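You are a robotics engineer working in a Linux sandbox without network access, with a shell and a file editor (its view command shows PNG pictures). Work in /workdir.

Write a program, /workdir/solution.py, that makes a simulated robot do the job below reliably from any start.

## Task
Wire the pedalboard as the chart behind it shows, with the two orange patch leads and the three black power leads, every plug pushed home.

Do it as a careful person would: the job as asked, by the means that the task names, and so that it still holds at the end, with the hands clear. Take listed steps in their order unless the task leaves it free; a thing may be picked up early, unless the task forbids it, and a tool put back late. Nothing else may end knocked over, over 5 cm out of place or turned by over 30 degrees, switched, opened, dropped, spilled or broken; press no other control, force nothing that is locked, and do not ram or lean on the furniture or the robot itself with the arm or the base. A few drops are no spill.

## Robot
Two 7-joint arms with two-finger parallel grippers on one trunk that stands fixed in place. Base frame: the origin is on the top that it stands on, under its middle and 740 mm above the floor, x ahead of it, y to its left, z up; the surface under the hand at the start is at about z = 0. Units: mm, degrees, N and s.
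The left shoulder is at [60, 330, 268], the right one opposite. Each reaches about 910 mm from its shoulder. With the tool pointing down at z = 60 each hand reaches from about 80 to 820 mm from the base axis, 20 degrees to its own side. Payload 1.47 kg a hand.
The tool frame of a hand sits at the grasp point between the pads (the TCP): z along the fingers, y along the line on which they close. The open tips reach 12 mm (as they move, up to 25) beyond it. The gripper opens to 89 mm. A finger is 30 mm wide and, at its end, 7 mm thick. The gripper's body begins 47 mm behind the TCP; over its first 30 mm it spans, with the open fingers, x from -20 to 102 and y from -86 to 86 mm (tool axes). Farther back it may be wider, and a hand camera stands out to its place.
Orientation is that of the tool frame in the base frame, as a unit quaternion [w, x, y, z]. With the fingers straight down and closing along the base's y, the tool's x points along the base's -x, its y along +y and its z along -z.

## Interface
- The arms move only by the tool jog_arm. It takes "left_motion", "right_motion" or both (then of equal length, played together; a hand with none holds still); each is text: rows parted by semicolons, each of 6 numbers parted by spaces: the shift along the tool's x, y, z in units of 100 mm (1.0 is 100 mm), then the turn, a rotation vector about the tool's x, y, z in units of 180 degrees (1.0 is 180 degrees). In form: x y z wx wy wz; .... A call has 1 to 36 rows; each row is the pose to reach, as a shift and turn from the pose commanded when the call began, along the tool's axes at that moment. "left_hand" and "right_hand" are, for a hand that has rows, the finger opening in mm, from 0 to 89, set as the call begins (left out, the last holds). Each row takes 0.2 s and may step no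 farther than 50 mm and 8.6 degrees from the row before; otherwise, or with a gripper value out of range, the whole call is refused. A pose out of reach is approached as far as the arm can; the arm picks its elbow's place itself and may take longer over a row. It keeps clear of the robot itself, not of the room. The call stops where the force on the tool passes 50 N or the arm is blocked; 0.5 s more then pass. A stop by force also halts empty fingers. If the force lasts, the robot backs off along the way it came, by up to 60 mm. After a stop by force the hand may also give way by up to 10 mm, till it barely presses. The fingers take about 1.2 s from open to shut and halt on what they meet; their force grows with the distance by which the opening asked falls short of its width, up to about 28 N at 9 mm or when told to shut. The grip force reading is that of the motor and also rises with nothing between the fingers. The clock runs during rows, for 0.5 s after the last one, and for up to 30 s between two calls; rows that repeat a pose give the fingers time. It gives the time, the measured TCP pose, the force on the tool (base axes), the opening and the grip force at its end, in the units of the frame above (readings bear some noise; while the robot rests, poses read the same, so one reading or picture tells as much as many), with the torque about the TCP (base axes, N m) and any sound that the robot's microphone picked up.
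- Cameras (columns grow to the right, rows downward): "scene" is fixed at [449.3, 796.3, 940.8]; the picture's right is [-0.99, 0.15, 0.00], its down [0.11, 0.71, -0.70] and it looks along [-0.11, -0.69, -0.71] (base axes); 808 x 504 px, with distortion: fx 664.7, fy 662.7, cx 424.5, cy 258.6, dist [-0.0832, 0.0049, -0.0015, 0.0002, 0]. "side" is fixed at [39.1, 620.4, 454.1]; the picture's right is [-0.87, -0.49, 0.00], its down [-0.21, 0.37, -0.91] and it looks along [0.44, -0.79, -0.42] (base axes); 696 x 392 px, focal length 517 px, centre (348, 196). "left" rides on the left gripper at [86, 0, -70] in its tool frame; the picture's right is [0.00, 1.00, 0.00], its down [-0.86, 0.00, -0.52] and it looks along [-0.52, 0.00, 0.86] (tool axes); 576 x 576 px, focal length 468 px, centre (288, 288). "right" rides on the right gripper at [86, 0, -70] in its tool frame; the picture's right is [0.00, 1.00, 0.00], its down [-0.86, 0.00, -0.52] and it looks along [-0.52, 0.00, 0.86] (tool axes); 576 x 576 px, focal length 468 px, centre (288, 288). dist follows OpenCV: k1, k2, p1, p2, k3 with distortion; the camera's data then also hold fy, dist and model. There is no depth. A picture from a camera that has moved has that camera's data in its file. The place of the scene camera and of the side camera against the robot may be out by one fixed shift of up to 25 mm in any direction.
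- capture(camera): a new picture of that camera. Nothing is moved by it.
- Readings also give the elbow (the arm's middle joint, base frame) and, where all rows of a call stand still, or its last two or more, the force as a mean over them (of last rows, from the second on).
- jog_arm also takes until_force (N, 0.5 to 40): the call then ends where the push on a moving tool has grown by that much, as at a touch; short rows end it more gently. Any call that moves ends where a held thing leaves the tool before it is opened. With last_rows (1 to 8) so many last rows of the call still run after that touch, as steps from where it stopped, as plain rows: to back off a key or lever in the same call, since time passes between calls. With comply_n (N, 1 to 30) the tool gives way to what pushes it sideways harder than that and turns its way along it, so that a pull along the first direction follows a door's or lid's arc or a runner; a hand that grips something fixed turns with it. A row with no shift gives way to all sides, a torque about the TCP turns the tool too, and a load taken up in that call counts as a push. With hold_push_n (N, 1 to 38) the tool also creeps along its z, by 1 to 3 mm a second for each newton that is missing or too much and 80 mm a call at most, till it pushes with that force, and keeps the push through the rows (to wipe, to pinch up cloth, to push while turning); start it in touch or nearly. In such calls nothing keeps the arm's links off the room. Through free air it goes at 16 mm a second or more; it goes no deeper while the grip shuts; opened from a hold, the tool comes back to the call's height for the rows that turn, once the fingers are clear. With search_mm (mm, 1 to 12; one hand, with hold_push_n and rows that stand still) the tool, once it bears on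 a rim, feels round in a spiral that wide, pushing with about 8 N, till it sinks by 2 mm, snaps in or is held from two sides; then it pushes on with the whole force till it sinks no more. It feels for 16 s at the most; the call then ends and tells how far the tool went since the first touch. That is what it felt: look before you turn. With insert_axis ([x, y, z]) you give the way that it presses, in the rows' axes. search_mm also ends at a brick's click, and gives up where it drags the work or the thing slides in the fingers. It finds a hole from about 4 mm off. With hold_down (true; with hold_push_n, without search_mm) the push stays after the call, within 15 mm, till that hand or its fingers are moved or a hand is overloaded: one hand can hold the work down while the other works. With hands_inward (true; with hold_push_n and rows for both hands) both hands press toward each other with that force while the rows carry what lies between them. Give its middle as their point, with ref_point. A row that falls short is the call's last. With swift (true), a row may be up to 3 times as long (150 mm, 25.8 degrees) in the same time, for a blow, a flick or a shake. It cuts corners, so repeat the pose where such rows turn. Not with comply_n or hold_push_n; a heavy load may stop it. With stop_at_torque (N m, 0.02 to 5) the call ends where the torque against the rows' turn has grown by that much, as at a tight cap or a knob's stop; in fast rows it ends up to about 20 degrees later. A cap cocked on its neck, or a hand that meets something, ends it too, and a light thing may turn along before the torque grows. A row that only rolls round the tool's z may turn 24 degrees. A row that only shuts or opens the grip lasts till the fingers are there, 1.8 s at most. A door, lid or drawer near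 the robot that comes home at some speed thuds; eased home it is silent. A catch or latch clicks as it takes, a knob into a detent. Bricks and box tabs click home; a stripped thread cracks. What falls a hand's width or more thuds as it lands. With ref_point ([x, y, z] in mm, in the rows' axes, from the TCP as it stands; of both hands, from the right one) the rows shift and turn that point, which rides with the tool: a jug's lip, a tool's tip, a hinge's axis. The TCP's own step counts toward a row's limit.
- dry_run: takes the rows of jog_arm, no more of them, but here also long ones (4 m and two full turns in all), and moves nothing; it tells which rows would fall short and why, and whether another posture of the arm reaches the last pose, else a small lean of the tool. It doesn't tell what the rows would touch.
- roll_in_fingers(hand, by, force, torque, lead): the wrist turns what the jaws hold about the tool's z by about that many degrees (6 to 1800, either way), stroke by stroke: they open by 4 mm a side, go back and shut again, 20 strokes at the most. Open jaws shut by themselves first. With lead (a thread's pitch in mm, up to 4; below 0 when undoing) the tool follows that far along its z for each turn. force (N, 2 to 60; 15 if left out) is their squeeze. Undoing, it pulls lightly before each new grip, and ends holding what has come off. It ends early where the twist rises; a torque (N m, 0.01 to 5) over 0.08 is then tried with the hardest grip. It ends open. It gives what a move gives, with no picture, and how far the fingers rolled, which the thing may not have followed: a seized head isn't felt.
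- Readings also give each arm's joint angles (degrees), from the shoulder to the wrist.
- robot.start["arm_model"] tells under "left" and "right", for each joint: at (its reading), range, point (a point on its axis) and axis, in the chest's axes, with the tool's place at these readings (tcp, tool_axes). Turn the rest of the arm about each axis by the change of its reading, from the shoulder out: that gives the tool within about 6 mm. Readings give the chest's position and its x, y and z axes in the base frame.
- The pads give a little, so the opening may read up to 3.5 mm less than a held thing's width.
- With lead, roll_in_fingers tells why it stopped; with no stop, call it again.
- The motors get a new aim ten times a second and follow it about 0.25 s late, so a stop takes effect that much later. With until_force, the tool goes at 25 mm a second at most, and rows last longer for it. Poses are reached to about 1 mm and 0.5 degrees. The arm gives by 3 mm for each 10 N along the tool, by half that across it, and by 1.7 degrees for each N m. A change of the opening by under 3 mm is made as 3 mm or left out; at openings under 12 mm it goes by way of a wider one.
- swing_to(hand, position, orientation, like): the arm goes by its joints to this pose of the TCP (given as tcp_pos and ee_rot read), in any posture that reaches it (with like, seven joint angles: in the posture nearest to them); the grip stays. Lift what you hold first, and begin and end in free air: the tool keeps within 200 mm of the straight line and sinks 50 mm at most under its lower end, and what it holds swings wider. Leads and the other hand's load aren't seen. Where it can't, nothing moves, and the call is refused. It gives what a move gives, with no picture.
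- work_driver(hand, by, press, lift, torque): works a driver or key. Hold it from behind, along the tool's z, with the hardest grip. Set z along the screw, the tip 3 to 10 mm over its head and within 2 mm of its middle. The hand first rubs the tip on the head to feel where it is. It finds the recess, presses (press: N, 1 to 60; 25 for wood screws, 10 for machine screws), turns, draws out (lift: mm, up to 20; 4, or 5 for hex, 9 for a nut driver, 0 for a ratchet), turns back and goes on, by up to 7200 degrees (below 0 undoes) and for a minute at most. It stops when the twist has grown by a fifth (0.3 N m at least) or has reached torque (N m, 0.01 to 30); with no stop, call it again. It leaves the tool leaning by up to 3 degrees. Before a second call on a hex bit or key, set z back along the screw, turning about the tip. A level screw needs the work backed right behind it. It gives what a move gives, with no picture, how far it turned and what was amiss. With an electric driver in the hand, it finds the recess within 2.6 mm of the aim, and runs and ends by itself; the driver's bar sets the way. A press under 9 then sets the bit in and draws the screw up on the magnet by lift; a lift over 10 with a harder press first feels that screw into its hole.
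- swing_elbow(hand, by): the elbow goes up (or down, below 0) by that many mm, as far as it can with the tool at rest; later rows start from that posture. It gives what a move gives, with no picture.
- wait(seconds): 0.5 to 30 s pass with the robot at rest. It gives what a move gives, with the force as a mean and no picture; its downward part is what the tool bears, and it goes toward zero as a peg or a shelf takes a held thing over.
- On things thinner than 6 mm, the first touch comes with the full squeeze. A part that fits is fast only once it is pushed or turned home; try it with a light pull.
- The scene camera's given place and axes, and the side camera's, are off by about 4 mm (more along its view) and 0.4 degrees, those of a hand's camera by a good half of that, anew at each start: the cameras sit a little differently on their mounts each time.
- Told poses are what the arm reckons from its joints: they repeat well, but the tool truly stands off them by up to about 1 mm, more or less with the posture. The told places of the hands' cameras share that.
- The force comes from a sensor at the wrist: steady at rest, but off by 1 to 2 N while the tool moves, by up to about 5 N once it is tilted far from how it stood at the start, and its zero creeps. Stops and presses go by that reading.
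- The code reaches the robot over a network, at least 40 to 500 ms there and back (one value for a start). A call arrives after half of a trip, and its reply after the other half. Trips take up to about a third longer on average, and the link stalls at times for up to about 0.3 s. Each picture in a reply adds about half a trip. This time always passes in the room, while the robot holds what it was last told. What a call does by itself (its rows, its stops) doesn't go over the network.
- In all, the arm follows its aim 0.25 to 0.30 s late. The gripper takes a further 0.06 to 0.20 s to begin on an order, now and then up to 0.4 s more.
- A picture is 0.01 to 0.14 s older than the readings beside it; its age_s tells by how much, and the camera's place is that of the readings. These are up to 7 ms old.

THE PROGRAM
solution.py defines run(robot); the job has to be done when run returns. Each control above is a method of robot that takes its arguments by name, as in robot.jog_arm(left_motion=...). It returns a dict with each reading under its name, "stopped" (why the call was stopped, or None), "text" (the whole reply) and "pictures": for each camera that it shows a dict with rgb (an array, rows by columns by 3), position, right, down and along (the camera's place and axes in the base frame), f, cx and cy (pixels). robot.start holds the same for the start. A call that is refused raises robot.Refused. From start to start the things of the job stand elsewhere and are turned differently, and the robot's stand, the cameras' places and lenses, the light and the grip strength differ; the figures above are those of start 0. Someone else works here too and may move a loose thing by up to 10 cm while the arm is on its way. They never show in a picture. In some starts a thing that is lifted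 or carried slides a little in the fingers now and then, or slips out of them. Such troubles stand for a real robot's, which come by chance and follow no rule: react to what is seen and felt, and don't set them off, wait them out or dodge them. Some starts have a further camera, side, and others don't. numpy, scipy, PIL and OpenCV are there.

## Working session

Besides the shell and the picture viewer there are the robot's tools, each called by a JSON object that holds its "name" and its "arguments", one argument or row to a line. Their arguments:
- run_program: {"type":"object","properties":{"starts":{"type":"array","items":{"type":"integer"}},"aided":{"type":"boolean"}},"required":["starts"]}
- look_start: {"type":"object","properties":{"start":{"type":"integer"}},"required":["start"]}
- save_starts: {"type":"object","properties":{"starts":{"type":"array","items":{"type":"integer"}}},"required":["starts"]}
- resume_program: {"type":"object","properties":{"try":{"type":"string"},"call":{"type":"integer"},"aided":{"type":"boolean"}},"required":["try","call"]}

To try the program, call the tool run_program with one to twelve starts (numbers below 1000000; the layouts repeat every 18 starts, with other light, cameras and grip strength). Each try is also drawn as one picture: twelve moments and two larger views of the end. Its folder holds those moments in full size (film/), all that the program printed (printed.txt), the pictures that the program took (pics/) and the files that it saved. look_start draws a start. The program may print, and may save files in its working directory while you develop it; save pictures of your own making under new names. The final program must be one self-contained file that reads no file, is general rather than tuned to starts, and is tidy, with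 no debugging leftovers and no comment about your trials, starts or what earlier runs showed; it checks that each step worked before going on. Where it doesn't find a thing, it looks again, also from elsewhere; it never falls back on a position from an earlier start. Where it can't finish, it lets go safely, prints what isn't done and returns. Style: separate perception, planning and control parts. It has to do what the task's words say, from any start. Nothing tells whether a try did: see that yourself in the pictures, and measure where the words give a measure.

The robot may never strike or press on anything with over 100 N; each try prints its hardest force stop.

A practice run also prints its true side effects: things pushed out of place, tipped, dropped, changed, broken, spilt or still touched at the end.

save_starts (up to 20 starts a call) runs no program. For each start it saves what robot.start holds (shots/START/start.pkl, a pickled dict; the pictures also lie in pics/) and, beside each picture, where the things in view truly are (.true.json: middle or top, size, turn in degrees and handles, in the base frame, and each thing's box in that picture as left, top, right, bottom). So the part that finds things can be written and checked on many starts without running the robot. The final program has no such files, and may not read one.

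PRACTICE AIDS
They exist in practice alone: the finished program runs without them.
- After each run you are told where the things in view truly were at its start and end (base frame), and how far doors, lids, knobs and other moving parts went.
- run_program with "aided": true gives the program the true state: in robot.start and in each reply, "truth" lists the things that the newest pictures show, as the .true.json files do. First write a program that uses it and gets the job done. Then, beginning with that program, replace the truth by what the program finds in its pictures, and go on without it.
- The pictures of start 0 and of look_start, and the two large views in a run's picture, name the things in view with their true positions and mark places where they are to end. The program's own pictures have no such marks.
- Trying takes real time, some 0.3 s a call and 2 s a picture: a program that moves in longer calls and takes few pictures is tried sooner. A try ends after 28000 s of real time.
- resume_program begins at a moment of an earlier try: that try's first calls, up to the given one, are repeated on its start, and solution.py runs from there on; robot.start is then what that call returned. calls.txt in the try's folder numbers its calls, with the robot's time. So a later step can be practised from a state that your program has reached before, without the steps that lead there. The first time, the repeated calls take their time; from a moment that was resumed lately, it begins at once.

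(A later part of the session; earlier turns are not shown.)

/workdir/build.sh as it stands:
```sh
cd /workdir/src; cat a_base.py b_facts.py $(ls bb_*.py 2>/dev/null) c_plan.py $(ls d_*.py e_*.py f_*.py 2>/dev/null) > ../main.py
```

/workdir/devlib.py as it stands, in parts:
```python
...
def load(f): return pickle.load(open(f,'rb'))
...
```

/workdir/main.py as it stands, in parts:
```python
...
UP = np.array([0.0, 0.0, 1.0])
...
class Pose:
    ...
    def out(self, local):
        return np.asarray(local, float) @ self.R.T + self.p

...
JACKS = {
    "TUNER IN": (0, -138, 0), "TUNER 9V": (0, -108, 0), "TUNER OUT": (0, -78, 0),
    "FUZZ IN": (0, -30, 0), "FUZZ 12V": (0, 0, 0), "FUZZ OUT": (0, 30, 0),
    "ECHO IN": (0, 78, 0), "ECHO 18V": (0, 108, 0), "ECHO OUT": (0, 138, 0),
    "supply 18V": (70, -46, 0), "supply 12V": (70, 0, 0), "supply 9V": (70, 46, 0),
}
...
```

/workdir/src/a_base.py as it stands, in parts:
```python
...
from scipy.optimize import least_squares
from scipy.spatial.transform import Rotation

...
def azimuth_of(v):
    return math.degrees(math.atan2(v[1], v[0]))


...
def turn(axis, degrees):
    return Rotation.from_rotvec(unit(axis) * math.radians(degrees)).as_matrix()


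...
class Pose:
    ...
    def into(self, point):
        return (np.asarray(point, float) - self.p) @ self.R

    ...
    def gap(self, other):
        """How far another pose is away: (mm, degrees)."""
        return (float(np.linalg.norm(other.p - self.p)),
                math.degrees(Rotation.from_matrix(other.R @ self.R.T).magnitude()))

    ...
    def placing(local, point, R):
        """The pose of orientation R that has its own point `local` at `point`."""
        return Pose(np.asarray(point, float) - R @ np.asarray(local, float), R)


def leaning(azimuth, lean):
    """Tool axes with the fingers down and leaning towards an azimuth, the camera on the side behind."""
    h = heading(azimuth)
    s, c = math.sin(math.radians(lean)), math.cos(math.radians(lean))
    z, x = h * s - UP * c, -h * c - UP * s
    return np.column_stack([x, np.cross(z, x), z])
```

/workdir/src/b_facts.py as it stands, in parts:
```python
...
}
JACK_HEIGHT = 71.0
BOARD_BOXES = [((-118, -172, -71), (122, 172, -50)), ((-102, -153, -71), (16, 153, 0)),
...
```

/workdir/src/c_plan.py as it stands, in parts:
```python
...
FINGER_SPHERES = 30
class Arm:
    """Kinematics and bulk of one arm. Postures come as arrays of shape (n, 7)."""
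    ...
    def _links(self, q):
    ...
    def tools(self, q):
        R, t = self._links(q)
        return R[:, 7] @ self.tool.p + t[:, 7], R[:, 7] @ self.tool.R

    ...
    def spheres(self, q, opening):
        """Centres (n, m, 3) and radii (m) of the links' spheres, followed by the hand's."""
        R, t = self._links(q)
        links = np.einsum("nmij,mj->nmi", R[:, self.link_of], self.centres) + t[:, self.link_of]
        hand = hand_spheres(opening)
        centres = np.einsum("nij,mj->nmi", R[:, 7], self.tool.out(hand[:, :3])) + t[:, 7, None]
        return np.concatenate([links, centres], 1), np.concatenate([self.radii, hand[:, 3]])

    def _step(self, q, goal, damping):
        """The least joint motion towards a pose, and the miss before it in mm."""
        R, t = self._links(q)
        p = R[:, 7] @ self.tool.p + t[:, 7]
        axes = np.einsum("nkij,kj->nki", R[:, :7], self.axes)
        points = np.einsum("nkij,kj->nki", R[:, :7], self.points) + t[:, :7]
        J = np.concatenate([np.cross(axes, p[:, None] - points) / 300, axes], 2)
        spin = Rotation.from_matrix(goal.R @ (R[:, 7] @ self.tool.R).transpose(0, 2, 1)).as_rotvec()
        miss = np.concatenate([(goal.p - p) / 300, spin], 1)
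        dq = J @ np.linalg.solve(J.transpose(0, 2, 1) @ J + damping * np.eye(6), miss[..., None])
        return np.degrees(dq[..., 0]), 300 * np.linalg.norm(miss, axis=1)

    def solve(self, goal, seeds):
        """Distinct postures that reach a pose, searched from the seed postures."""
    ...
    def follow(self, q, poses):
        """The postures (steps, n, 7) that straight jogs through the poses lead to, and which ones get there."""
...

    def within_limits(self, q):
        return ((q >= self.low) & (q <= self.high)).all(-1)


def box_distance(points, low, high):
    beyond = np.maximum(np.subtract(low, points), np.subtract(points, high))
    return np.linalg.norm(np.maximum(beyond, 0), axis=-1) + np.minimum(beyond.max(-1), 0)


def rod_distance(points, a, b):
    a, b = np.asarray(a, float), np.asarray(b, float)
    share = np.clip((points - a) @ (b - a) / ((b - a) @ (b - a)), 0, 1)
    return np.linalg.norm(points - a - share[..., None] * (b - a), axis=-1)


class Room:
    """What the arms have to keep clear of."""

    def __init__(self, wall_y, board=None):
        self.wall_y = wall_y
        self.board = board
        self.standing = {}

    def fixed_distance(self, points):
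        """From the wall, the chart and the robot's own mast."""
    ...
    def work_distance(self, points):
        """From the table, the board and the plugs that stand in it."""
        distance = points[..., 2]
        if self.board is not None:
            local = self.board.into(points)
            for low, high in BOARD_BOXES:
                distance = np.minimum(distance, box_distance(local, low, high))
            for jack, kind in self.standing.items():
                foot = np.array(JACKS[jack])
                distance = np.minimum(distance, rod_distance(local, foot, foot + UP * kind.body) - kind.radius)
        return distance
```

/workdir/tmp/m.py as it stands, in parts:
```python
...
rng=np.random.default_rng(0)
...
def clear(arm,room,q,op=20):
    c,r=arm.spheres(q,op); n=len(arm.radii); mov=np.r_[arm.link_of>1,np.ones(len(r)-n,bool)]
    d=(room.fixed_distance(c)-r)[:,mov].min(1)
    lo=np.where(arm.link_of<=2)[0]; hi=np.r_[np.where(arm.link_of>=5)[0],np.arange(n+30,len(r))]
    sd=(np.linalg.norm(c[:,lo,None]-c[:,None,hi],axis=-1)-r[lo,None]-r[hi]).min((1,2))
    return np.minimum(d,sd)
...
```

```bash
cd /workdir; cat > tmp/m2.py <<'EOF'
exec(open('tmp/m.py').read().split('t=time.time()')[0])
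seeds=rng.uniform([-130,-70,-130,40,-100,-30,-170],[130,60,130,170,100,130,170],(200,7))
bx,by=400,-70
room=Room(by-415,Pose(np.array([bx,by,71.]),np.eye(3)))
def show(h,pt,az,lean=30):
    q=A[h].solve(Pose.placing([-8,0,14],pt,leaning(az,lean)),seeds); c=clear(A[h],room,q); 
    R,t=A[h]._links(q); E=np.einsum('nij,j->ni',R[:,3],A[h].points[3])+t[:,3]
    m=(np.abs(q[:,4])<100)&(E[:,2]>350)&(np.abs(q[:,0])<115)&(np.abs(q[:,2])<115); q,c,E=q[m],c[m],E[m]
    print(h,pt,az); last=None
    for i in np.argsort(E[:,1]):
        if last is None or E[i,1]-last>60: print('    ',q[i],E[i],round(c[i])); last=E[i,1]
show('right',[400,-150,110],0); show('right',[400,-150,110],45); show('right',[300,-170,110],10); show('right',[370,160,200],45)
show('left',[400,-50,110],0); show('left',[400,-50,110],-45); show('left',[370,160,200],-20)
EOF
python3 tmp/m2.py
```

```text
right [400, -150, 110] 0
     [-70.  71. 107. 160. -98.  80. -84.] [ 202. -567.  378.] -142
     [ 93. -37. -62. 159. -85.  46. -83.] [ 115. -484.  517.] -103
     [-29.  71.  96. 149.  80. -92. 121.] [ 325. -418.  371.] 4
     [ 33. -18.  -5. 162. -62.  17. -95.] [  30. -355.  563.] 7
     [  -4.  -23.   38.  167.  -22.    7. -124.] [ -15. -293.  554.] 53
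     [-28. -48.  80. 161.  70.  24. 171.] [-102. -186.  472.] 0
     [-65. -70.  73. 149. -94. -58. -42.] [-11. -63. 380.] 22
right [400, -150, 110] 45
     [  89.  -71.  -81.  161.  -92.   48. -147.] [ 108. -605.  371.] -192
     [ -98.   42.  104.  162.  -78.   20. -150.] [  84. -520.  496.] -146
     [  71.  -28.  -64.  165.  -58.    7. -164.] [  67. -455.  538.] -94
     [ 52. -21. -26. 169.  22.   2. 139.] [  40. -393.  558.] -31
     [ 20. -18.  14. 164.  67.  10. 105.] [  15. -333.  562.] 34
     [-14. -25.  47. 162.  80.  23.  97.] [ -19. -271.  549.] 30
     [-30. -37.  62. 161.  87.  37.  95.] [ -50. -211.  517.] 5
     [  98.   40. -100.  153.  -89.  -57. -114.] [  87. -145.  500.] 100
     [ -89.  -73.   81.  152.  -77.  -89. -109.] [108. -51. 362.] 56
right [300, -170, 110] 10
     [-32.  62. 108. 169.  89. -86. 133.] [ 301. -421.  418.] -39
right [370, 160, 200] 45
     [ -18.   57.   97.  121.  -86.   64. -114.] [ 308. -356.  431.] 49
     [  -6.   10.   65.  126.  -38.   25. -137.] [ 139. -290.  552.] 105
     [-42. -25.  99. 126.  37.  24. 169.] [  -2. -205.  531.] 126
     [-40. -52.  88. 122.  71.  45. 150.] [ -81. -143.  451.] 36
     [109.  67. -99.  96. -96. -71. -37.] [ 22. -61. 389.] 48
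left [400, -50, 110] 0
     [ -41.  -71.   93.  130.   69.   47. -165.] [-116.  109.  362.] -22
     [ -48.  -32.  104.  136.   12.   21. -127.] [-14. 174. 511.] 103
     [ 92.  10. -38. 133. -43.  28. -88.] [ 88. 239. 550.] 146
     [-10.  22.  70. 130. -71.  48. -72.] [194. 305. 532.] 120
     [-19.  65.  94. 129. -97.  88. -68.] [328. 366. 393.] 118
left [400, -50, 110] -45
     [-71. -71.  86. 126. -80. -70. -69.] [ 20.  52. 367.] 37
     [-43. -64.  89. 138.  98.  52. 124.] [-98. 113. 396.] 24
     [-47. -31. 101. 138.  81.  21. 124.] [-13. 178. 513.] 75
     [107.   8. -52. 145.  38.   1. 154.] [ 77. 246. 553.] 133
     [ -8.  41.  80. 127.  94. -46.  80.] [265. 306. 483.] 112
     [ -34.   26.   78.  138.  -81.   21. -115.] [205. 367. 525.] 96
     [ -39.   61.   91.  138.  -98.   53. -115.] [291. 451. 412.] 94
left [370, 160, 200] -20
     [-23. -74.  54. 164.  68.  59. 145.] [-176.  185.  378.] 27
     [-11. -61.  46. 165.  56.  44. 153.] [-169.  248.  440.] 43
     [  3. -53.  34. 168.  38.  34. 165.] [-148.  312.  480.] 56
     [  22.  -47.   11.  170.    5.   28. -172.] [-111.  388.  505.] 72
     [  41.  -47.  -12.  169.  -28.   31. -149.] [-69. 456. 505.] 76
     [  61.  -52.  -32.  166.  -52.   41. -132.] [-16. 521. 483.] 83
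     [  81.  -65.  -46.  164.  -68.   59. -121.] [ 58. 584. 423.] 89
```

```bash
cd /workdir; cat > tmp/m2.py <<'EOF'
exec(open('tmp/m.py').read().split('t=time.time()')[0])
seeds=rng.uniform([-90,-50,-90,90,-70,10,-175],[90,40,90,170,70,100,175],(40,7))
def best(h,room,pose):
    q=A[h].solve(pose,seeds)
    if not len(q): return '    '
    c=clear(A[h],room,q); R,t=A[h]._links(q); E=np.einsum('nij,j->ni',R[:,3],A[h].points[3])+t[:,3]
    ok=(np.abs(q[:,6])<168)&(np.abs(q[:,4])<110)&(E[:,2]>400)&(q[:,5]>5)&(c>12)
    f=lambda m: min(9,(m&ok).sum()) or '.'
    return f' {f(q[:,6]<0)}/{f(q[:,6]>0)}'
azs=range(-150,181,15)
for b in (20,30):
 for bx,by in [(400,-70),(300,-70),(283,-185),(346,-225)]:
  room=Room(by-415,Pose(np.array([bx,by,71.]),np.eye(3))); print('b',b,'board',bx,by,' ',''.join('%4d'%a for a in azs))
  for h,jacks in [('right',['TUNER OUT','FUZZ IN','ECHO IN','supply 18V']),('left',['TUNER 9V','ECHO 18V'])]:
    for j in jacks: print('%6s %12s  '%(h,j),''.join(best(h,room,Pose.placing([-8,0,14],room.board.out(JACKS[j])+UP*40,leaning(a,b))) for a in azs))
EOF
python3 tmp/m2.py
```

```text
b 20 board 400 -70   -150-135-120-105 -90 -75 -60 -45 -30 -15   0  15  30  45  60  75  90 105 120 135 150 165 180
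 right    TUNER OUT    9/6 9/4 9/. 9/. 9/. 9/. 9/. 9/. 9/. 9/. 9/1 4/5 ./9 ./9 ./9 ./9 ./9 ./9 ./9 ./9 ./9 2/9 3/9
 right      FUZZ IN    9/9 9/6 9/1 9/1 9/. 9/. 9/. 9/. 9/. 9/. 9/. 9/2 ./8 ./9 ./9 ./9 ./9 ./9 ./9 ./9 ./9 1/9 4/9
 right      ECHO IN    7/9 9/9 9/6 9/1 9/. 9/. 9/. 9/. 9/. 9/. 9/. 9/. 9/5 ./6 ./9 ./9 ./9 ./9 ./9 ./9 ./9 ./9 ./9
 right   supply 18V    ./. ./. 9/1 9/. 9/. 9/. 9/. 9/. 9/. 9/. 9/1 9/6 ./9 ./9 ./9 ./9 ./9 ./9 ./9 ./. ./. ./. ./.
  left     TUNER 9V    ./9 ./9 ./9 ./9 ./9 1/9 5/9 9/6 9/. 9/. 9/. 9/. 9/. 9/. 9/. 8/. ./. ./. ./. ./. ./. ./4 ./9
  left     ECHO 18V    ./9 ./9 ./9 ./9 ./9 ./9 2/9 2/9 9/6 9/2 9/. 9/. 9/. 9/. 9/. 9/. 9/. 9/1 9/4 9/9 9/9 4/9 2/9
b 20 board 300 -70   -150-135-120-105 -90 -75 -60 -45 -30 -15   0  15  30  45  60  75  90 105 120 135 150 165 180
 right    TUNER OUT    8/9 9/. 9/. 9/. 9/. 9/. 9/. 9/. 9/. 9/. 9/. 1/. ./3 ./6 ./6 ./6 ./7 ./9 ./9 ./9 ./9 ./9 2/9
 right      FUZZ IN    3/9 9/6 9/1 9/. 9/. 9/. 9/. 9/. 9/. 9/. 9/. 6/. ./4 ./8 ./5 ./9 ./9 ./9 ./9 ./9 ./9 ./9 1/9
 right      ECHO IN    2/9 6/9 9/9 9/4 9/1 9/. 9/. 9/. 9/. 9/. 9/. 9/. 9/1 8/7 ./9 ./9 ./9 ./9 ./9 ./9 ./9 ./9 ./9
 right   supply 18V    ./. ./. 9/1 9/. 9/. 9/. 9/. 9/. 9/. 9/. 9/. 5/4 ./9 ./9 ./9 ./9 ./9 ./9 ./9 ./. ./. ./. ./.
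  left     TUNER 9V    ./9 ./9 ./9 ./9 1/9 1/9 9/8 9/1 9/. 9/. 9/. 9/. 9/. 9/. 9/. 9/. 9/. 9/6 6/9 4/9 ./9 ./9 ./9
  left     ECHO 18V    ./9 ./9 ./9 ./9 ./9 1/9 3/9 9/9 9/2 9/. 9/. 9/. 9/. 9/. 9/. 9/. 9/1 9/2 9/6 6/9 3/9 1/9 ./9
b 20 board 283 -185   -150-135-120-105 -90 -75 -60 -45 -30 -15   0  15  30  45  60  75  90 105 120 135 150 165 180
 right    TUNER OUT    9/5 9/1 9/. 9/. 9/. 9/. 9/. 9/. ./. ./. ./. ./. ./. ./. ./. ./9 ./9 ./9 ./9 1/9 1/9 4/9 9/9
 right      FUZZ IN    9/6 9/4 9/3 9/1 9/. 9/. 9/. 9/. 9/. ./. ./. ./.         ./. ./9 ./9 ./9 ./9 ./9 1/9 2/9 6/9
 right      ECHO IN    5/9 9/9 9/4 9/3 9/2 9/. 9/. 9/. 9/. 9/. 9/. 9/. 9/4 5/9 ./9 ./9 ./9 ./9 ./9 ./9 ./9 ./9 2/9
 right   supply 18V    ./. ./. 9/2 9/. 9/. 9/. 9/. 9/. 9/. 9/. 9/. 8/6 ./9 ./9 ./9 ./9 ./9 ./9 ./9 ./. ./. ./. ./.
  left     TUNER 9V    ./9 ./9 ./9 ./9 ./9 6/9 8/8 9/. 9/. 9/. 9/. 9/. 8/. ./.                                 ./.
  left     ECHO 18V    ./9 ./9 ./9 ./9 1/9 2/9 3/9 9/5 9/. 9/. 9/. 9/. 9/. 9/. 9/. 9/. 9/2 9/7 9/9 5/9 1/9 ./9 ./9
b 20 board 346 -225   -150-135-120-105 -90 -75 -60 -45 -30 -15   0  15  30  45  60  75  90 105 120 135 150 165 180
 right    TUNER OUT    9/2 9/1 9/. 9/. 9/. 9/. 9/. 9/. 9/. 4/. 1/2 3/2 ./9 ./9 ./9 ./9 ./9 ./9 ./9 2/9 2/9 4/9 9/9
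 right      FUZZ IN    9/3 9/2 9/2 9/. 9/. 9/. 9/. 9/. 9/. 9/. 6/. 5/5 ./8 ./9 ./9 ./9 ./9 ./9 ./9 1/9 3/9 3/9 6/9
 right      ECHO IN    4/9 9/5 9/3 9/2 9/. 9/. 9/. 9/. 9/. 9/. 9/. 9/2 9/8 1/9 ./9 ./9 ./9 ./9 ./9 ./9 ./9 3/9 4/9
 right   supply 18V    ./. ./. 9/. 9/. 9/. 9/. 9/. 9/. 9/. 9/4 8/5 5/9 ./9 ./9 ./9 ./9 ./9 ./9 ./9 ./. ./. ./. ./.
  left     TUNER 9V    ./. ./. ./9 ./9 ./9 2/9 9/6 9/. 9/. 9/. ./. ./.                                            
  left     ECHO 18V    ./9 ./9 ./9 ./9 ./9 2/9 4/9 9/5 9/. 9/. 9/. 9/. 9/. 9/. 9/. 9/. 9/. 9/5 9/9 6/9 1/9 ./9 ./9
b 30 board 400 -70   -150-135-120-105 -90 -75 -60 -45 -30 -15   0  15  30  45  60  75  90 105 120 135 150 165 180
 right    TUNER OUT    9/9 9/7 9/2 9/1 9/. 9/. 9/. 9/. 9/. 9/. 9/. ./1 ./1 ./9 ./9 ./9 ./9 ./9 ./9 ./9 ./9 2/9 6/9
 right      FUZZ IN    8/9 9/9 9/5 9/1 9/. 9/. 9/. 9/. 9/. 9/. 9/. 5/1 ./. ./7 ./9 ./9 ./9 ./9 ./9 ./9 ./9 1/9 4/9
 right      ECHO IN    6/9 9/9 9/6 9/1 9/. 9/. 9/. 9/. 9/. 9/. 9/. 9/1 9/7 ./6 ./9 ./9 ./9 ./9 ./9 ./9 ./9 ./9 ./9
 right   supply 18V    ./. ./. ./. 9/. 9/. 9/. 9/. 9/. 9/. 9/. 9/1 2/3 ./4 ./9 ./9 ./9 ./9 ./9 ./. ./. ./. ./. ./.
  left     TUNER 9V    ./9 ./9 ./9 ./9 ./9 2/9 7/9 9/8 9/1 9/. 9/. 9/. 9/. 9/. 4/. ./.                         ./.
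  left     ECHO 18V    ./9 ./9 ./9 ./9 ./9 ./9 1/9 2/6 3/3 9/2 9/. 9/. 9/. 9/. 9/. 9/. 9/. 9/1 9/5 9/9 8/9 5/9 2/9
b 30 board 300 -70   -150-135-120-105 -90 -75 -60 -45 -30 -15   0  15  30  45  60  75  90 105 120 135 150 165 180
 right    TUNER OUT    4/9 9/5 9/1 9/. 9/. 9/. 9/. 9/. 9/. 6/. ./. ./. ./.     ./. ./6 ./8 ./9 ./9 ./9 1/9 3/9 4/9
 right      FUZZ IN    4/9 9/9 9/6 9/2 9/1 9/. 9/. 9/. 9/. 9/. 8/. 6/. ./. ./. ./4 ./3 ./9 ./9 ./9 ./9 ./9 1/9 3/9
 right      ECHO IN    3/9 6/9 8/9 9/7 9/1 9/. 9/. 9/. 9/. 9/. 9/. 9/. 7/3 ./1 ./4 ./9 ./9 ./9 ./9 ./9 ./9 ./9 ./9
 right   supply 18V    ./. ./. ./. 9/1 9/. 9/. 9/. 9/. 9/. 9/. 9/. 2/. ./1 ./5 ./9 ./9 ./9 ./9 ./. ./. ./. ./. ./.
  left     TUNER 9V    ./9 ./9 ./9 ./9 1/9 1/9 8/7 9/2 9/. 9/. 9/. 9/. 9/. 9/. 9/. 8/. ./. ./. ./. ./. ./6 ./9 ./9
  left     ECHO 18V    ./9 ./9 ./9 ./9 ./9 1/9 2/5 2/1 6/. 9/. 9/. 9/. 9/. 9/. 9/. 9/. 9/1 9/5 9/6 8/9 3/9 3/9 2/9
b 30 board 283 -185   -150-135-120-105 -90 -75 -60 -45 -30 -15   0  15  30  45  60  75  90 105 120 135 150 165 180
 right    TUNER OUT    9/4 9/2 9/1 9/1 9/. 9/. 9/. 4/. ./. ./. ./.     ./. ./. ./. ./5 ./9 ./9 ./9 2/9 2/9 2/9 7/9
 right      FUZZ IN    9/8 9/5 9/4 9/3 9/1 9/. 9/. 9/. 5/. ./. ./. ./.         ./. ./. ./9 ./9 ./9 1/9 2/9 4/9 6/9
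 right      ECHO IN    4/9 9/9 9/6 9/2 9/2 9/. 9/. 9/. 9/. 9/. 9/. 5/. ./. ./. ./. ./9 ./9 ./9 ./9 ./9 ./9 1/9 3/9
 right   supply 18V    ./. ./. ./. 9/1 9/. 9/. 9/. 9/. 9/. 6/. ./. ./. ./. ./. ./9 ./9 ./9 ./9 ./. ./. ./. ./. ./.
  left     TUNER 9V    ./9 ./9 ./9 ./9 1/9 5/9 9/9 9/. 9/. 9/. 9/. 9/. ./.                                        
  left     ECHO 18V    ./9 ./9 ./9 ./9 1/9 2/9 2/5 5/5 9/. 9/. 9/. 9/. 9/. 9/. 9/. 9/. 9/3 9/7 9/9 4/9 1/9 ./9 ./9
b 30 board 346 -225   -150-135-120-105 -90 -75 -60 -45 -30 -15   0  15  30  45  60  75  90 105 120 135 150 165 180
 right    TUNER OUT    9/4 9/3 9/1 9/. 9/. 9/. 9/. 9/. 1/. ./. ./. ./. ./. ./3 ./9 ./9 ./9 ./9 2/9 3/9 3/9 3/9 5/9
 right      FUZZ IN    9/5 9/4 9/2 9/. 9/. 9/. 9/. 9/. 9/. ./. ./.     ./. ./. ./9 ./9 ./9 ./9 ./9 3/9 2/9 3/9 4/9
 right      ECHO IN    9/9 9/9 9/4 9/2 9/. 9/. 9/. 9/. 9/. 9/. 9/. 9/. 3/2 1/8 ./9 ./9 ./9 ./9 ./9 ./9 1/9 2/9 4/9
 right   supply 18V    ./. ./. ./. 9/. 9/. 9/. 9/. 9/. 9/. 9/. 2/. 1/1 1/9 ./9 ./9 ./9 ./9 ./9 ./. ./. ./. ./. ./.
  left     TUNER 9V    ./. ./7 ./9 ./9 ./9 3/9 9/9 9/. 9/. 9/. 6/. ./.                                            
  left     ECHO 18V    ./9 ./9 ./9 ./9 ./9 2/9 3/7 9/6 9/1 9/. 9/. 9/. 9/. 9/. 9/. 9/. 9/. 9/3 8/7 5/9 ./9 ./9 ./9
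```

```bash
cd /workdir/src; cat >> c_plan.py <<'EOF'

SIDES = ("left", "right")
OTHER = {"left": "right", "right": "left"}


class Trouble(Exception):
    """A step could not be done or did not work."""


class Planner:
    """Finds postures and ways for one arm at a time. `state` gives each arm's (posture, opening)."""

    EASY = np.array([10, -15, 15, 125, 0, 65, 0], float)
    EASY_WEIGHT = np.array([0.06, 0.12, 0.06, 0.03, 0.10, 0.05, 0.0])
    TRAVEL_WEIGHT = np.array([1, 1.2, 1, 1, 0.6, 0.6, 0.3])

    def __init__(self, arms, room):
        self.arms, self.room = arms, room
        self.random = np.random.default_rng(0)
        self.seeds = self.random.uniform([-100, -55, -100, 70, -80, 10, -175], [100, 45, 100, 165, 80, 120, 175], (60, 7))

    def clearance(self, side, q, state, fine=False):
        """The room to spare, beyond the margins, at each posture. Fine work lets the fingers touch things."""
        arm = self.arms[side]
        centres, radii = arm.spheres(q, state[side][1])
        links = len(arm.radii)
        link_of = np.concatenate([arm.link_of, np.full(len(radii) - links, 7)])
        moving = link_of > 1
        coarse = np.ones(len(radii), bool)
        coarse[links:links + FINGER_SPHERES] = False
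        coarse[links:links + FINGER_SPHERES:4] = True
        spare = (self.room.fixed_distance(centres[:, moving]) - radii[moving]).min(1) - 8

        near = link_of > 4
        if fine:
            near[links:links + FINGER_SPHERES] = False
            spare = np.minimum(spare, 4 * (self.room.work_distance(centres[:, near]) - radii[near]).min(1) - 8)
        else:
            spare = np.minimum(spare, (self.room.work_distance(centres[:, near]) - radii[near]).min(1) - 15)
            spare = np.minimum(spare, (self.room.cord_distance(centres[:, near]) - radii[near]).min(1))

        inner, outer = link_of <= 2, (link_of >= 5) & coarse
        spare = np.minimum(spare, sphere_gap(centres[:, inner], radii[inner], centres[:, outer], radii[outer]) - 10)
        other_q, other_opening = state[OTHER[side]]
        others, other_radii = self.arms[OTHER[side]].spheres(np.atleast_2d(other_q), other_opening)
        mine = moving & coarse
        return np.minimum(spare, sphere_gap(centres[:, mine], radii[mine], others[:, coarse], other_radii[coarse]) - 15)

    def merit(self, side, q, poses, state, fine):
        """How well jogs through the poses would go from each posture; minus infinity where they fail."""
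        arm = self.arms[side]
        track, good = arm.follow(q, poses)
        merit = np.full(len(q), -np.inf)
        track = track[:, good]
        if good.any():
            spare = self.clearance(side, track.reshape(-1, 7), state, fine).reshape(track.shape[:2])
            slack = np.minimum(track - arm.low, arm.high - track).min((0, 2))
            unease = np.abs(track - self.EASY).max(0) @ self.EASY_WEIGHT
            allowed = spare.min(0) >= np.minimum(0, spare[0] - 1)
            merit[good] = np.where(allowed, np.minimum(spare[1:].min(0) if len(spare) > 1 else spare[0], 30)
                                   + 1.5 * np.minimum(slack, 15) - unease, -np.inf)
        return merit

    def postures(self, side, poses, state, fine=False, wrist=0):
        """(merit, posture) for the first pose, best first, from which jogs lead on through the rest.

        `wrist` is the sign that the last joint must have, or 0 for either.
        """
        now = state[side][0]
        q = self.arms[side].solve(poses[0], np.vstack([now, self.seeds]))
        q = q[q[:, 6] * wrist >= 0]
        if len(q):
            q = q[self.clearance(side, q, state, fine) >= 0]
        if not len(q):
            return []
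        merit = self.merit(side, q, poses, state, fine) - 0.06 * np.abs(q - now) @ self.TRAVEL_WEIGHT
        return [(merit[k], q[k]) for k in np.argsort(-merit) if np.isfinite(merit[k])]

    def elbow_swing(self, side, poses, state, fine):
        """The postures, with the tool at rest, that lead to the best one for jogs through the poses."""
        arm, now = self.arms[side], state[side][0]
        least = min(0, self.clearance(side, now[None], state, fine)[0] - 1)
        chains = [[]]
        for way in (1, -1):
            chain = arm.self_motion(now, way, step=8, count=16)
            if len(chain):
                free = np.append(self.clearance(side, chain, state, fine) >= least, False)
                chains += [list(chain[:k + 1]) for k in range(int(np.argmin(free)))]
        ends = np.array([chain[-1] if chain else now for chain in chains])
        merit = self.merit(side, ends, poses, state, fine) - [10 + len(chain) if chain else 0 for chain in chains]
        if not np.isfinite(merit.max()):
            return None
        return chains[int(np.argmax(merit))][::-1][::3][::-1]

    def way(self, side, goal, state, keep=None):
        """Postures that lead to a goal by straight moves of the joints, or None.

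        `keep(positions, axes)` tells which tool poses are allowed on the way.
        """
        arm, now = self.arms[side], state[side][0]
        lack = min(0, self.clearance(side, now[None], state)[0])

        def line(a, b):
            count = max(1, math.ceil((np.abs(b - a) * self.TRAVEL_WEIGHT).max() / 2.5))
            q = a + np.linspace(0, 1, count + 1)[1:, None] * (b - a)
            least = np.minimum(0, lack - 2 + 0.25 * np.abs(q - now).max(1)) if lack else 0
            free = self.clearance(side, q, state) >= least
            if keep is not None:
                free &= keep(*arm.tools(q))
            return q[:int(np.argmin(np.append(free, False)))], free.all()

        path = [now, goal] if line(now, goal)[1] else self._grow_trees(arm, now, goal, line)
        if path is None:
            return None
        short = [now]
        while len(path) > 1:
            k = next(k for k in range(len(path) - 1, 0, -1) if k == 1 or line(path[0], path[k])[1])
            pieces = math.ceil((np.abs(path[k] - path[0]) * self.TRAVEL_WEIGHT).max() / 45)
            short += [path[0] + (path[k] - path[0]) * (n + 1) / pieces for n in range(pieces)]
            path = path[k:]
        return short[1:]

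    def _grow_trees(self, arm, start, goal, line):
        """Grows a random tree of postures from each end until the two meet."""
        trees = [([start], [None]), ([goal], [None])]

        def reach(tree, target):
            nodes, parents = tree
            k = int(np.argmin(np.linalg.norm((np.array(nodes) - target) * self.TRAVEL_WEIGHT, axis=1)))
            free, whole = line(nodes[k], target)
            if len(free) < 3 and not whole:
                return None, False
            nodes.append(target if whole else free[-2])
            parents.append(k)
            return nodes[-1], whole

        def branch(tree):
            k, path = len(tree[0]) - 1, []
            while k is not None:
                path.append(tree[0][k])
                k = tree[1][k]
            return path

        for count in range(250):
            middle = start + self.random.uniform(-0.1, 1.1) * (goal - start)
            target = np.clip(middle + self.random.normal(0, 10 + 0.2 * count, 7), arm.low, arm.high)
            node, _ = reach(trees[count % 2], target)
            if node is not None and reach(trees[1 - count % 2], node)[1]:
                return branch(trees[0])[::-1] + branch(trees[1])[1:]
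        return None

EOF
python3 - <<'EOF'
s=open('c_plan.py').read()
s=s.replace('''    def _step(self, q, goal, damping):
        """The least joint motion towards a pose, and the miss before it in mm."""
        R, t = self._links(q)
        p = R[:, 7] @ self.tool.p + t[:, 7]
        axes = np.einsum("nkij,kj->nki", R[:, :7], self.axes)
        points = np.einsum("nkij,kj->nki", R[:, :7], self.points) + t[:, :7]
        J = np.concatenate([np.cross(axes, p[:, None] - points) / 300, axes], 2)
        spin = Rotation.from_matrix(goal.R @ (R[:, 7] @ self.tool.R).transpose(0, 2, 1)).as_rotvec()
''','''    def _jacobian(self, q):
        """The tool's positions and axes, and its motion (n, 7, 6) per radian of each joint."""
        R, t = self._links(q)
        p = R[:, 7] @ self.tool.p + t[:, 7]
        axes = np.einsum("nkij,kj->nki", R[:, :7], self.axes)
        points = np.einsum("nkij,kj->nki", R[:, :7], self.points) + t[:, :7]
        return p, R[:, 7] @ self.tool.R, np.concatenate([np.cross(axes, p[:, None] - points) / 300, axes], 2)

    def _step(self, q, goal, damping):
        """The least joint motion towards a pose, and the miss before it in mm."""
        p, R, J = self._jacobian(q)
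        spin = Rotation.from_matrix(goal.R @ R.transpose(0, 2, 1)).as_rotvec()
''')
s=s.replace('''    def within_limits(self, q):''','''    def self_motion(self, q, way, step, count):
        """Postures, a step apart, that the arm passes as it swings its elbow one way with the tool at rest."""
        goal, chain, last = self.pose(q), [], None
        for _ in range(count):
            idle = np.linalg.svd(self._jacobian(q[None])[2][0])[0][:, 6]
            idle = idle * (way if last is None else np.sign(idle @ last))
            q, last = q + step * idle / np.abs(idle).max(), idle
            for _ in range(3):
                q = q + self._step(q[None], goal, 1e-4)[0][0]
            if not self.within_limits(q):
                break
            chain.append(q)
        return np.array(chain)

    def within_limits(self, q):''')
s=s.replace('''class Room:''','''def sphere_gap(a, a_radii, b, b_radii):
    """The least gap between two sets of spheres, for each posture."""
    squares = (a * a).sum(-1)[:, :, None] + (b * b).sum(-1)[:, None] - 2 * a @ b.transpose(0, 2, 1)
    return (np.sqrt(np.maximum(squares, 0)) - a_radii[:, None] - b_radii).min((1, 2))


class Room:''')
s=s.replace('''        self.standing = {}
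''','''        self.standing = {}
        self.hanging = None
''')
s=s.replace('''- kind.radius)
        return distance
''','''- kind.radius)
        return distance

    def cord_distance(self, points):
        """From where cords may be: the loops over the board, and a lead that hangs from a hand."""
        distance = np.full(points.shape[:-1], np.inf)
        if self.standing:
            distance = box_distance(self.board.into(points), (-60, -170, -71), (130, 170, 140))
        if self.hanging is not None:
            distance = np.minimum(distance, rod_distance(points, *self.hanging) - 25)
        return distance
''')
open('c_plan.py','w').write(s)
EOF
cat > d_control.py <<'EOF'
# ======================================================================================
# Control: the robot's calls
# ======================================================================================

class Rig:
    """The robot with its latest readings. Moves go through the planner and raise Trouble if they fail."""

    def __init__(self, robot):
        self.robot = robot
        self.readings = robot.start
        self.arms = {side: Arm(robot.start, side) for side in SIDES}
        centres, radii = self.arms["right"].spheres(self.posture("right")[None], self.opening("right"))
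        self.room = Room(wall_y=(centres[0, :, 1] - radii).min() + 8)
        self.planner = Planner(self.arms, self.room)
        self.mounts = {side: np.zeros(6) for side in SIDES}

    def pose(self, side):
        w, x, y, z = self.readings[side + "_ee_rot"]
        return Pose(np.array(self.readings[side + "_tcp_pos"], float), Rotation.from_quat([x, y, z, w]).as_matrix())

    def posture(self, side):
        return np.array(self.readings[side + "_joint angles"], float)

    def opening(self, side):
        return float(self.readings[side + "_opening"])

    def force(self, side):
        return np.array(self.readings[side + "_ft_force"], float)

    def state(self):
        return {side: (self.posture(side), self.opening(side)) for side in SIDES}

    def _call(self, name, **arguments):
        try:
            self.readings = getattr(self.robot, name)(**arguments)
        except self.robot.Refused as refusal:
            raise Trouble(f"{name} was refused: {refusal}") from refusal
        return self.readings["stopped"]

    def look(self, side):
        picture = self.robot.capture(camera=side)["pictures"][side]
        return View.of(picture, side).corrected(self.mounts[side])

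    def wait(self, seconds):
        self._call("wait", seconds=seconds)

    def grip(self, side, opening):
        """Sets the fingers and returns the opening that they reach."""
        self._call("jog_arm", **{side + "_motion": "0 0 0 0 0 0", side + "_hand": float(opening)})
        return self.opening(side)

    def jog(self, goals, step=30.0, **options):
        """Straight moves of one hand or both, unchecked. Returns why the robot stopped, if it did."""
        gaps = [self.pose(side).gap(goal) for side, goal in goals.items()]
        count = max(max(math.ceil(distance / step), math.ceil(angle / 6)) for distance, angle in gaps)
        count = min(36, max(1, count))
        for side, goal in goals.items():
            now = self.pose(side)
            whole = np.concatenate([now.into(goal.p) / 100, Rotation.from_matrix(now.R.T @ goal.R).as_rotvec() / math.pi])
            options[side + "_motion"] = "; ".join(" ".join(f"{value:.5f}" for value in whole * (k + 1) / count)
                                                  for k in range(count))
        return self._call("jog_arm", **options)

    def swing(self, side, postures):
        for q in postures:
            pose = self.arms[side].pose(q)
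            x, y, z, w = Rotation.from_matrix(pose.R).as_quat().tolist()
            stopped = self._call("swing_to", hand=side, position=pose.p.tolist(), orientation=[w, x, y, z], like=q.tolist())
            if stopped:
                raise Trouble(stopped)

    def travel(self, side, choices, fine=False, wrist=0, keep=None):
        """Takes a hand round all obstacles to the start of the best of several lists of poses.

        The rest of that list can then be jogged through. Returns the index of the list.
        """
        state = self.state()
        ranked = [(merit - 4 * k, k, q) for k, poses in enumerate(choices)
                  for merit, q in self.planner.postures(side, poses, state, fine, wrist)[:2]]
        for _, k, q in sorted(ranked, key=lambda option: -option[0])[:4]:
            way = self.planner.way(side, q, state, keep)
            if way is not None:
                self.swing(side, way)
                return k
        raise Trouble(f"the {side} hand has no free way to {np.round(choices[0][0].p)}")

    def ready(self, side, poses, fine=False, state=None):
        """Swings the elbow, if need be, so that jogs from here through the poses keep clear."""
        postures = self.planner.elbow_swing(side, [self.pose(side), *poses], state or self.state(), fine)
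        if postures is None:
            raise Trouble(f"the {side} hand can't move straight to {np.round(poses[-1].p)}")
        self.swing(side, postures)

    def glide(self, side, goal, fine=True, **options):
        """A checked straight move of one hand."""
        self.ready(side, [goal], fine)
        stopped = self.jog({side: goal}, **options)
        if stopped:
            raise Trouble(stopped)

    def settle(self, side, goal):
        """Takes out what a move has fallen short by."""
        for _ in range(2):
            distance, angle = self.pose(side).gap(goal)
            if distance < 0.45 and angle < 0.4:
                break
            self.jog({side: goal})

EOF
cat > bb_see.py <<'EOF'
# ======================================================================================
# Perception
# ======================================================================================

class View:
    """A hand camera's picture. The camera's axes are the picture's right, its down and the line of sight."""

    def __init__(self, rgb, camera, focal, centre, side):
        self.rgb, self.camera, self.focal, self.centre, self.side = rgb, camera, focal, centre, side

    @staticmethod
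    def of(picture, side):
        axes = Rotation.from_matrix(np.column_stack([picture["right"], picture["down"], picture["along"]]))
        camera = Pose(np.array(picture["position"], float), axes.as_matrix())
        centre = np.array([picture["cx"], picture["cy"]]) - 0.5
        return View(np.asarray(picture["rgb"], np.float32), camera, picture["f"], centre, side)

    def corrected(self, mount):
        """This view with the camera shifted (mm) and turned (degrees) in its own axes."""
        camera = Pose(self.camera.out(mount[:3]), self.camera.R @ Rotation.from_rotvec(mount[3:], degrees=True).as_matrix())
        return View(self.rgb, camera, self.focal, self.centre, self.side)

    def pixels(self, points):
        local = self.camera.into(points)
        return self.centre + self.focal * local[..., :2] / np.maximum(local[..., 2:], 1e-3)

    def shows(self, points, border=2):
        pixels = self.pixels(points)
        return ((pixels >= border) & (pixels <= np.array(self.rgb.shape[1::-1]) - 1 - border)).all(-1)

    def sample(self, points, image=None):
        """The picture's colours, or another image's values, where the points lie."""
        image = self.rgb if image is None else image
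        pixels = np.clip(self.pixels(points), -1e4, 1e4).astype(np.float32)
        flat = pixels.reshape(-1, 2)
        rows = np.resize(flat, (math.ceil(len(flat) / 1000), 1000, 2))
        values = cv2.remap(image, rows, None, cv2.INTER_LINEAR, borderMode=cv2.BORDER_REPLICATE)
        return values.reshape(-1, *image.shape[2:])[:len(flat)].reshape(pixels.shape[:-1] + image.shape[2:])


def level_grid(x_range, y_range, z, pitch):
    x, y = np.meshgrid(np.arange(*x_range, pitch), np.arange(*y_range, pitch), indexing="ij")
    return np.stack([x, y, np.full_like(x, z, dtype=float)], -1)


def brightness(rgb):
    return np.log(rgb.mean(-1) + 8)


# ---- The board

def board_frame(x, y, z, yaw):
    return Pose(np.array([x, y, z], float), turn(UP, yaw))


def jack_spots(view):
    """Places at the height of the jacks where the picture shows a dark dot of a jack's size."""
    grid = level_grid((80, 700), (-560, 400), JACK_HEIGHT, 0.8)
    light = ndimage.gaussian_filter(view.sample(grid).max(-1), 0.8)
    light = np.log(light + 8)
    angles = np.radians(np.arange(0, 360, 30))
    rim = np.array([ndimage.shift(light, (5.3 * math.cos(a), 5.3 * math.sin(a)), order=1, mode="nearest") for a in angles])
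    contrast = (np.sort(rim, 0)[1] - ndimage.gaussian_filter(light, 1.2)) * view.shows(grid, 8)
    peaks = (contrast == ndimage.maximum_filter(contrast, 11)) & (contrast > 0.12)
    return grid[peaks][np.argsort(-contrast[peaks])[:250]]


def has_pedal_colours(views, board):
    """Whether the pedals and the supply, as far as they show, have the colours that the chart gives them."""
    tests = [((-62, -108), lambda r, g, b: b > 0.6 * r and r < 1.5 * g and g > 50),
             ((-62, 0), lambda r, g, b: r > 1.45 * g and g > b),
             ((-62, 108), lambda r, g, b: g > 1.05 * r and g > b),
             ((65, 0), lambda r, g, b: b > 0.95 * r and b > 0.95 * g)]
    votes = []
    for (x, y), test in tests:
        patch = board.out(level_grid((x - 15, x + 15), (y - 38, y + 38), 0, 4).reshape(-1, 3))
        seen = [test(*np.median(view.sample(patch), 0)) for view in views if view.shows(patch).mean() > 0.9]
        if seen:
            votes.append(any(seen))
    return len(votes) >= 2 and all(votes)


def find_board(views):
    """The board's rough pose from the pattern of its jacks, or None."""
    spots = np.vstack([jack_spots(view) for view in views])[:, :2]
    if len(spots) < 6:
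        return None
    tree = KDTree(spots)
    options = []
    for yaw in np.arange(-30, 30.1, 1.5):
        pattern = (JACK_POINTS @ turn(UP, yaw).T)[:, :2]
        origins = (spots[:, None] - pattern).reshape(-1, 2)
        misses = tree.query(origins[:, None] + pattern, distance_upper_bound=5)[0]
        votes = np.maximum(0, 1 - (misses / 5) ** 2).sum(1)
        options += [(votes[k], *origins[k], yaw) for k in np.argsort(-votes)[:6]]
    for votes, x, y, yaw in sorted(options, reverse=True)[:40]:
        board = board_frame(x, y, JACK_HEIGHT, yaw)
        if votes >= 6 and has_pedal_colours(views, board):
            return board
    return None


def jack_centre(view, near, reach):
    """The middle of an empty jack within reach of a place, from the edge of its dark hole; or None."""
    if not view.shows(near, 14):
        return None
    angles = np.radians(np.arange(0, 360, 15))
    spokes = np.stack([np.cos(angles), np.sin(angles), 0 * angles], -1)
    light = ndimage.gaussian_filter(view.rgb.max(-1), 0.6)
    trials = near + level_grid((-reach, reach + 0.1), (-reach, reach + 0.1), 0, 0.5).reshape(-1, 1, 3)
    step = np.log(view.sample(trials + 4.1 * spokes, light) + 8) - np.log(view.sample(trials + 2.2 * spokes, light) + 8)
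    score = np.percentile(step, 25, axis=1) + step.mean(1)
    if np.percentile(step[np.argmax(score)], 25) < 0.12:
        return None
    centre = trials[np.argmax(score), 0]
    radii = np.arange(1.8, 4.6, 0.1)
    for _ in range(2):
        profile = view.sample(centre + radii[:, None, None] * spokes, light)
        half = (profile[:4].mean(0) + profile[-12:].max(0)) / 2
        edge = radii[0] + 0.1 * (np.cumsum(profile > half, 0) == 0).sum(0)
        shift = np.linalg.lstsq(np.column_stack([spokes[:, :2], np.ones(len(edge))]), edge, rcond=None)[0]
        centre = centre + (shift[0], shift[1], 0)
    return centre if np.std(edge - spokes[:, :2] @ shift[:2]) < 0.35 else None


def calibrate(views, board):
    """Fits the board's pose and how each hand camera sits on its mount to the jacks in the views.

    Returns the board, the mounts, and for each side the number of views that took part.
    """
    def unpack(values):
        return board_frame(*values[:4]), {"left": values[4:10], "right": values[10:16]}

    values = np.concatenate([board.p, [azimuth_of(board.R[:, 0])], np.zeros(12)])
    for reach in (7, 2):
        board, mounts = unpack(values)
        sightings = []
        for view in views:
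            fitted = view.corrected(mounts[view.side])
            found = [(local, jack_centre(fitted, board.out(local), reach)) for local in JACK_POINTS]
            found = [(local, fitted.pixels(centre)) for local, centre in found if centre is not None]
            if len(found) >= 4:
                sightings.append((view, *map(np.array, zip(*found))))

        def misses(values):
            board, mounts = unpack(values)
            rows = [values[4:16] / np.tile([2.5, 2.5, 2.5, 0.3, 0.3, 0.3], 2), values[16:] / 0.4]
            for (view, local, pixels), sag in zip(sightings, values[16:].reshape(-1, 3)):
                rows.append((view.corrected(mounts[view.side]).pixels(board.out(local) + sag) - pixels).ravel() / 0.4)
            return np.concatenate(rows)

        values = least_squares(misses, np.concatenate([values[:16], np.zeros(3 * len(sightings))]), loss="soft_l1").x
    used = {side: sum(view.side == side for view, _, _ in sightings) for side in SIDES}
    return (*unpack(values), used)

EOF
sed -i 's/^from scipy.spatial.transform import Rotation/from scipy.spatial import KDTree\nfrom scipy.spatial.transform import Rotation/' a_base.py
sed -i 's/^JACK_HEIGHT = 71.0/JACK_POINTS = np.array(list(JACKS.values()), float)\nJACK_HEIGHT = 71.0/' b_facts.py
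cd ..; sh build.sh; cat > tmp/m.py <<'EOF'
import sys,time,pickle; sys.path.insert(0,'/workdir')
from main import *
np.set_printoptions(precision=2,suppress=True,linewidth=200)
for i in range(18):
    s=pickle.load(open(f'shots/{i}/start.pkl','rb')); t=time.time()
    V=[View.of(s['pictures'][h],h) for h in SIDES]
    b=find_board(V)
    if b is None: print(i,None); continue
    b2,m,u=calibrate(V,b)
    print(i,b.p,round(azimuth_of(b.R[:,0]),1),b2.p,round(azimuth_of(b2.R[:,0]),1),u,round(time.time()-t,1))
EOF
python3 tmp/m.py
```

```text
0 [ 396.8 -128.4   71. ] 0.0 [ 363.76 -127.86   63.88] -0.1 {'left': 1, 'right': 1} 1.7
1 [396.8 -82.   71. ] 0.0 [356.17 -78.45  58.2 ] -0.1 {'left': 1, 'right': 1} 1.8
2 [394.4 -86.   71. ] 0.0 [356.28 -82.96  47.5 ] -0.0 {'left': 0, 'right': 1} 1.6
3 [396.8 -84.4  71. ] 0.0 [354.96 -81.72  48.46] -0.1 {'left': 0, 'right': 1} 1.6
4 [399.2 -82.   71. ] 0.0 [358.32 -78.84  57.22] -0.1 {'left': 1, 'right': 1} 1.8
5 None
6 None
7 [400.  -80.4  71. ] 0.0 [359.06 -80.16  51.76] 0.0 {'left': 0, 'right': 1} 1.4
8 [396.8 -82.8  71. ] 0.0 [360.97 -80.32  54.57] 0.0 {'left': 0, 'right': 1} 1.3
9 None
10 [396.  -82.8  71. ] 0.0 [356.49 -81.77  58.71] 0.2 {'left': 0, 'right': 1} 1.5
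11 None
12 [396.8 -77.2  71. ] 0.0 [356.72 -77.87  52.66] -0.2 {'left': 1, 'right': 1} 1.8
13 [396.03 -79.82  71.  ] 1.5 [363.6  -78.85  58.46] 0.1 {'left': 1, 'right': 1} 1.7
14 [395.62 -78.97  71.  ] -1.5 [359.17 -78.65  53.71] 0.1 {'left': 1, 'right': 1} 1.7
15 [396.  -77.6  71. ] 0.0 [356.48 -77.59  52.71] 0.1 {'left': 1, 'right': 1} 1.7
16 None
17 [ 344.44 -129.97   71.  ] 1.5 [ 308.58 -130.11   61.74] 0.2 {'left': 1, 'right': 1} 1.6
```

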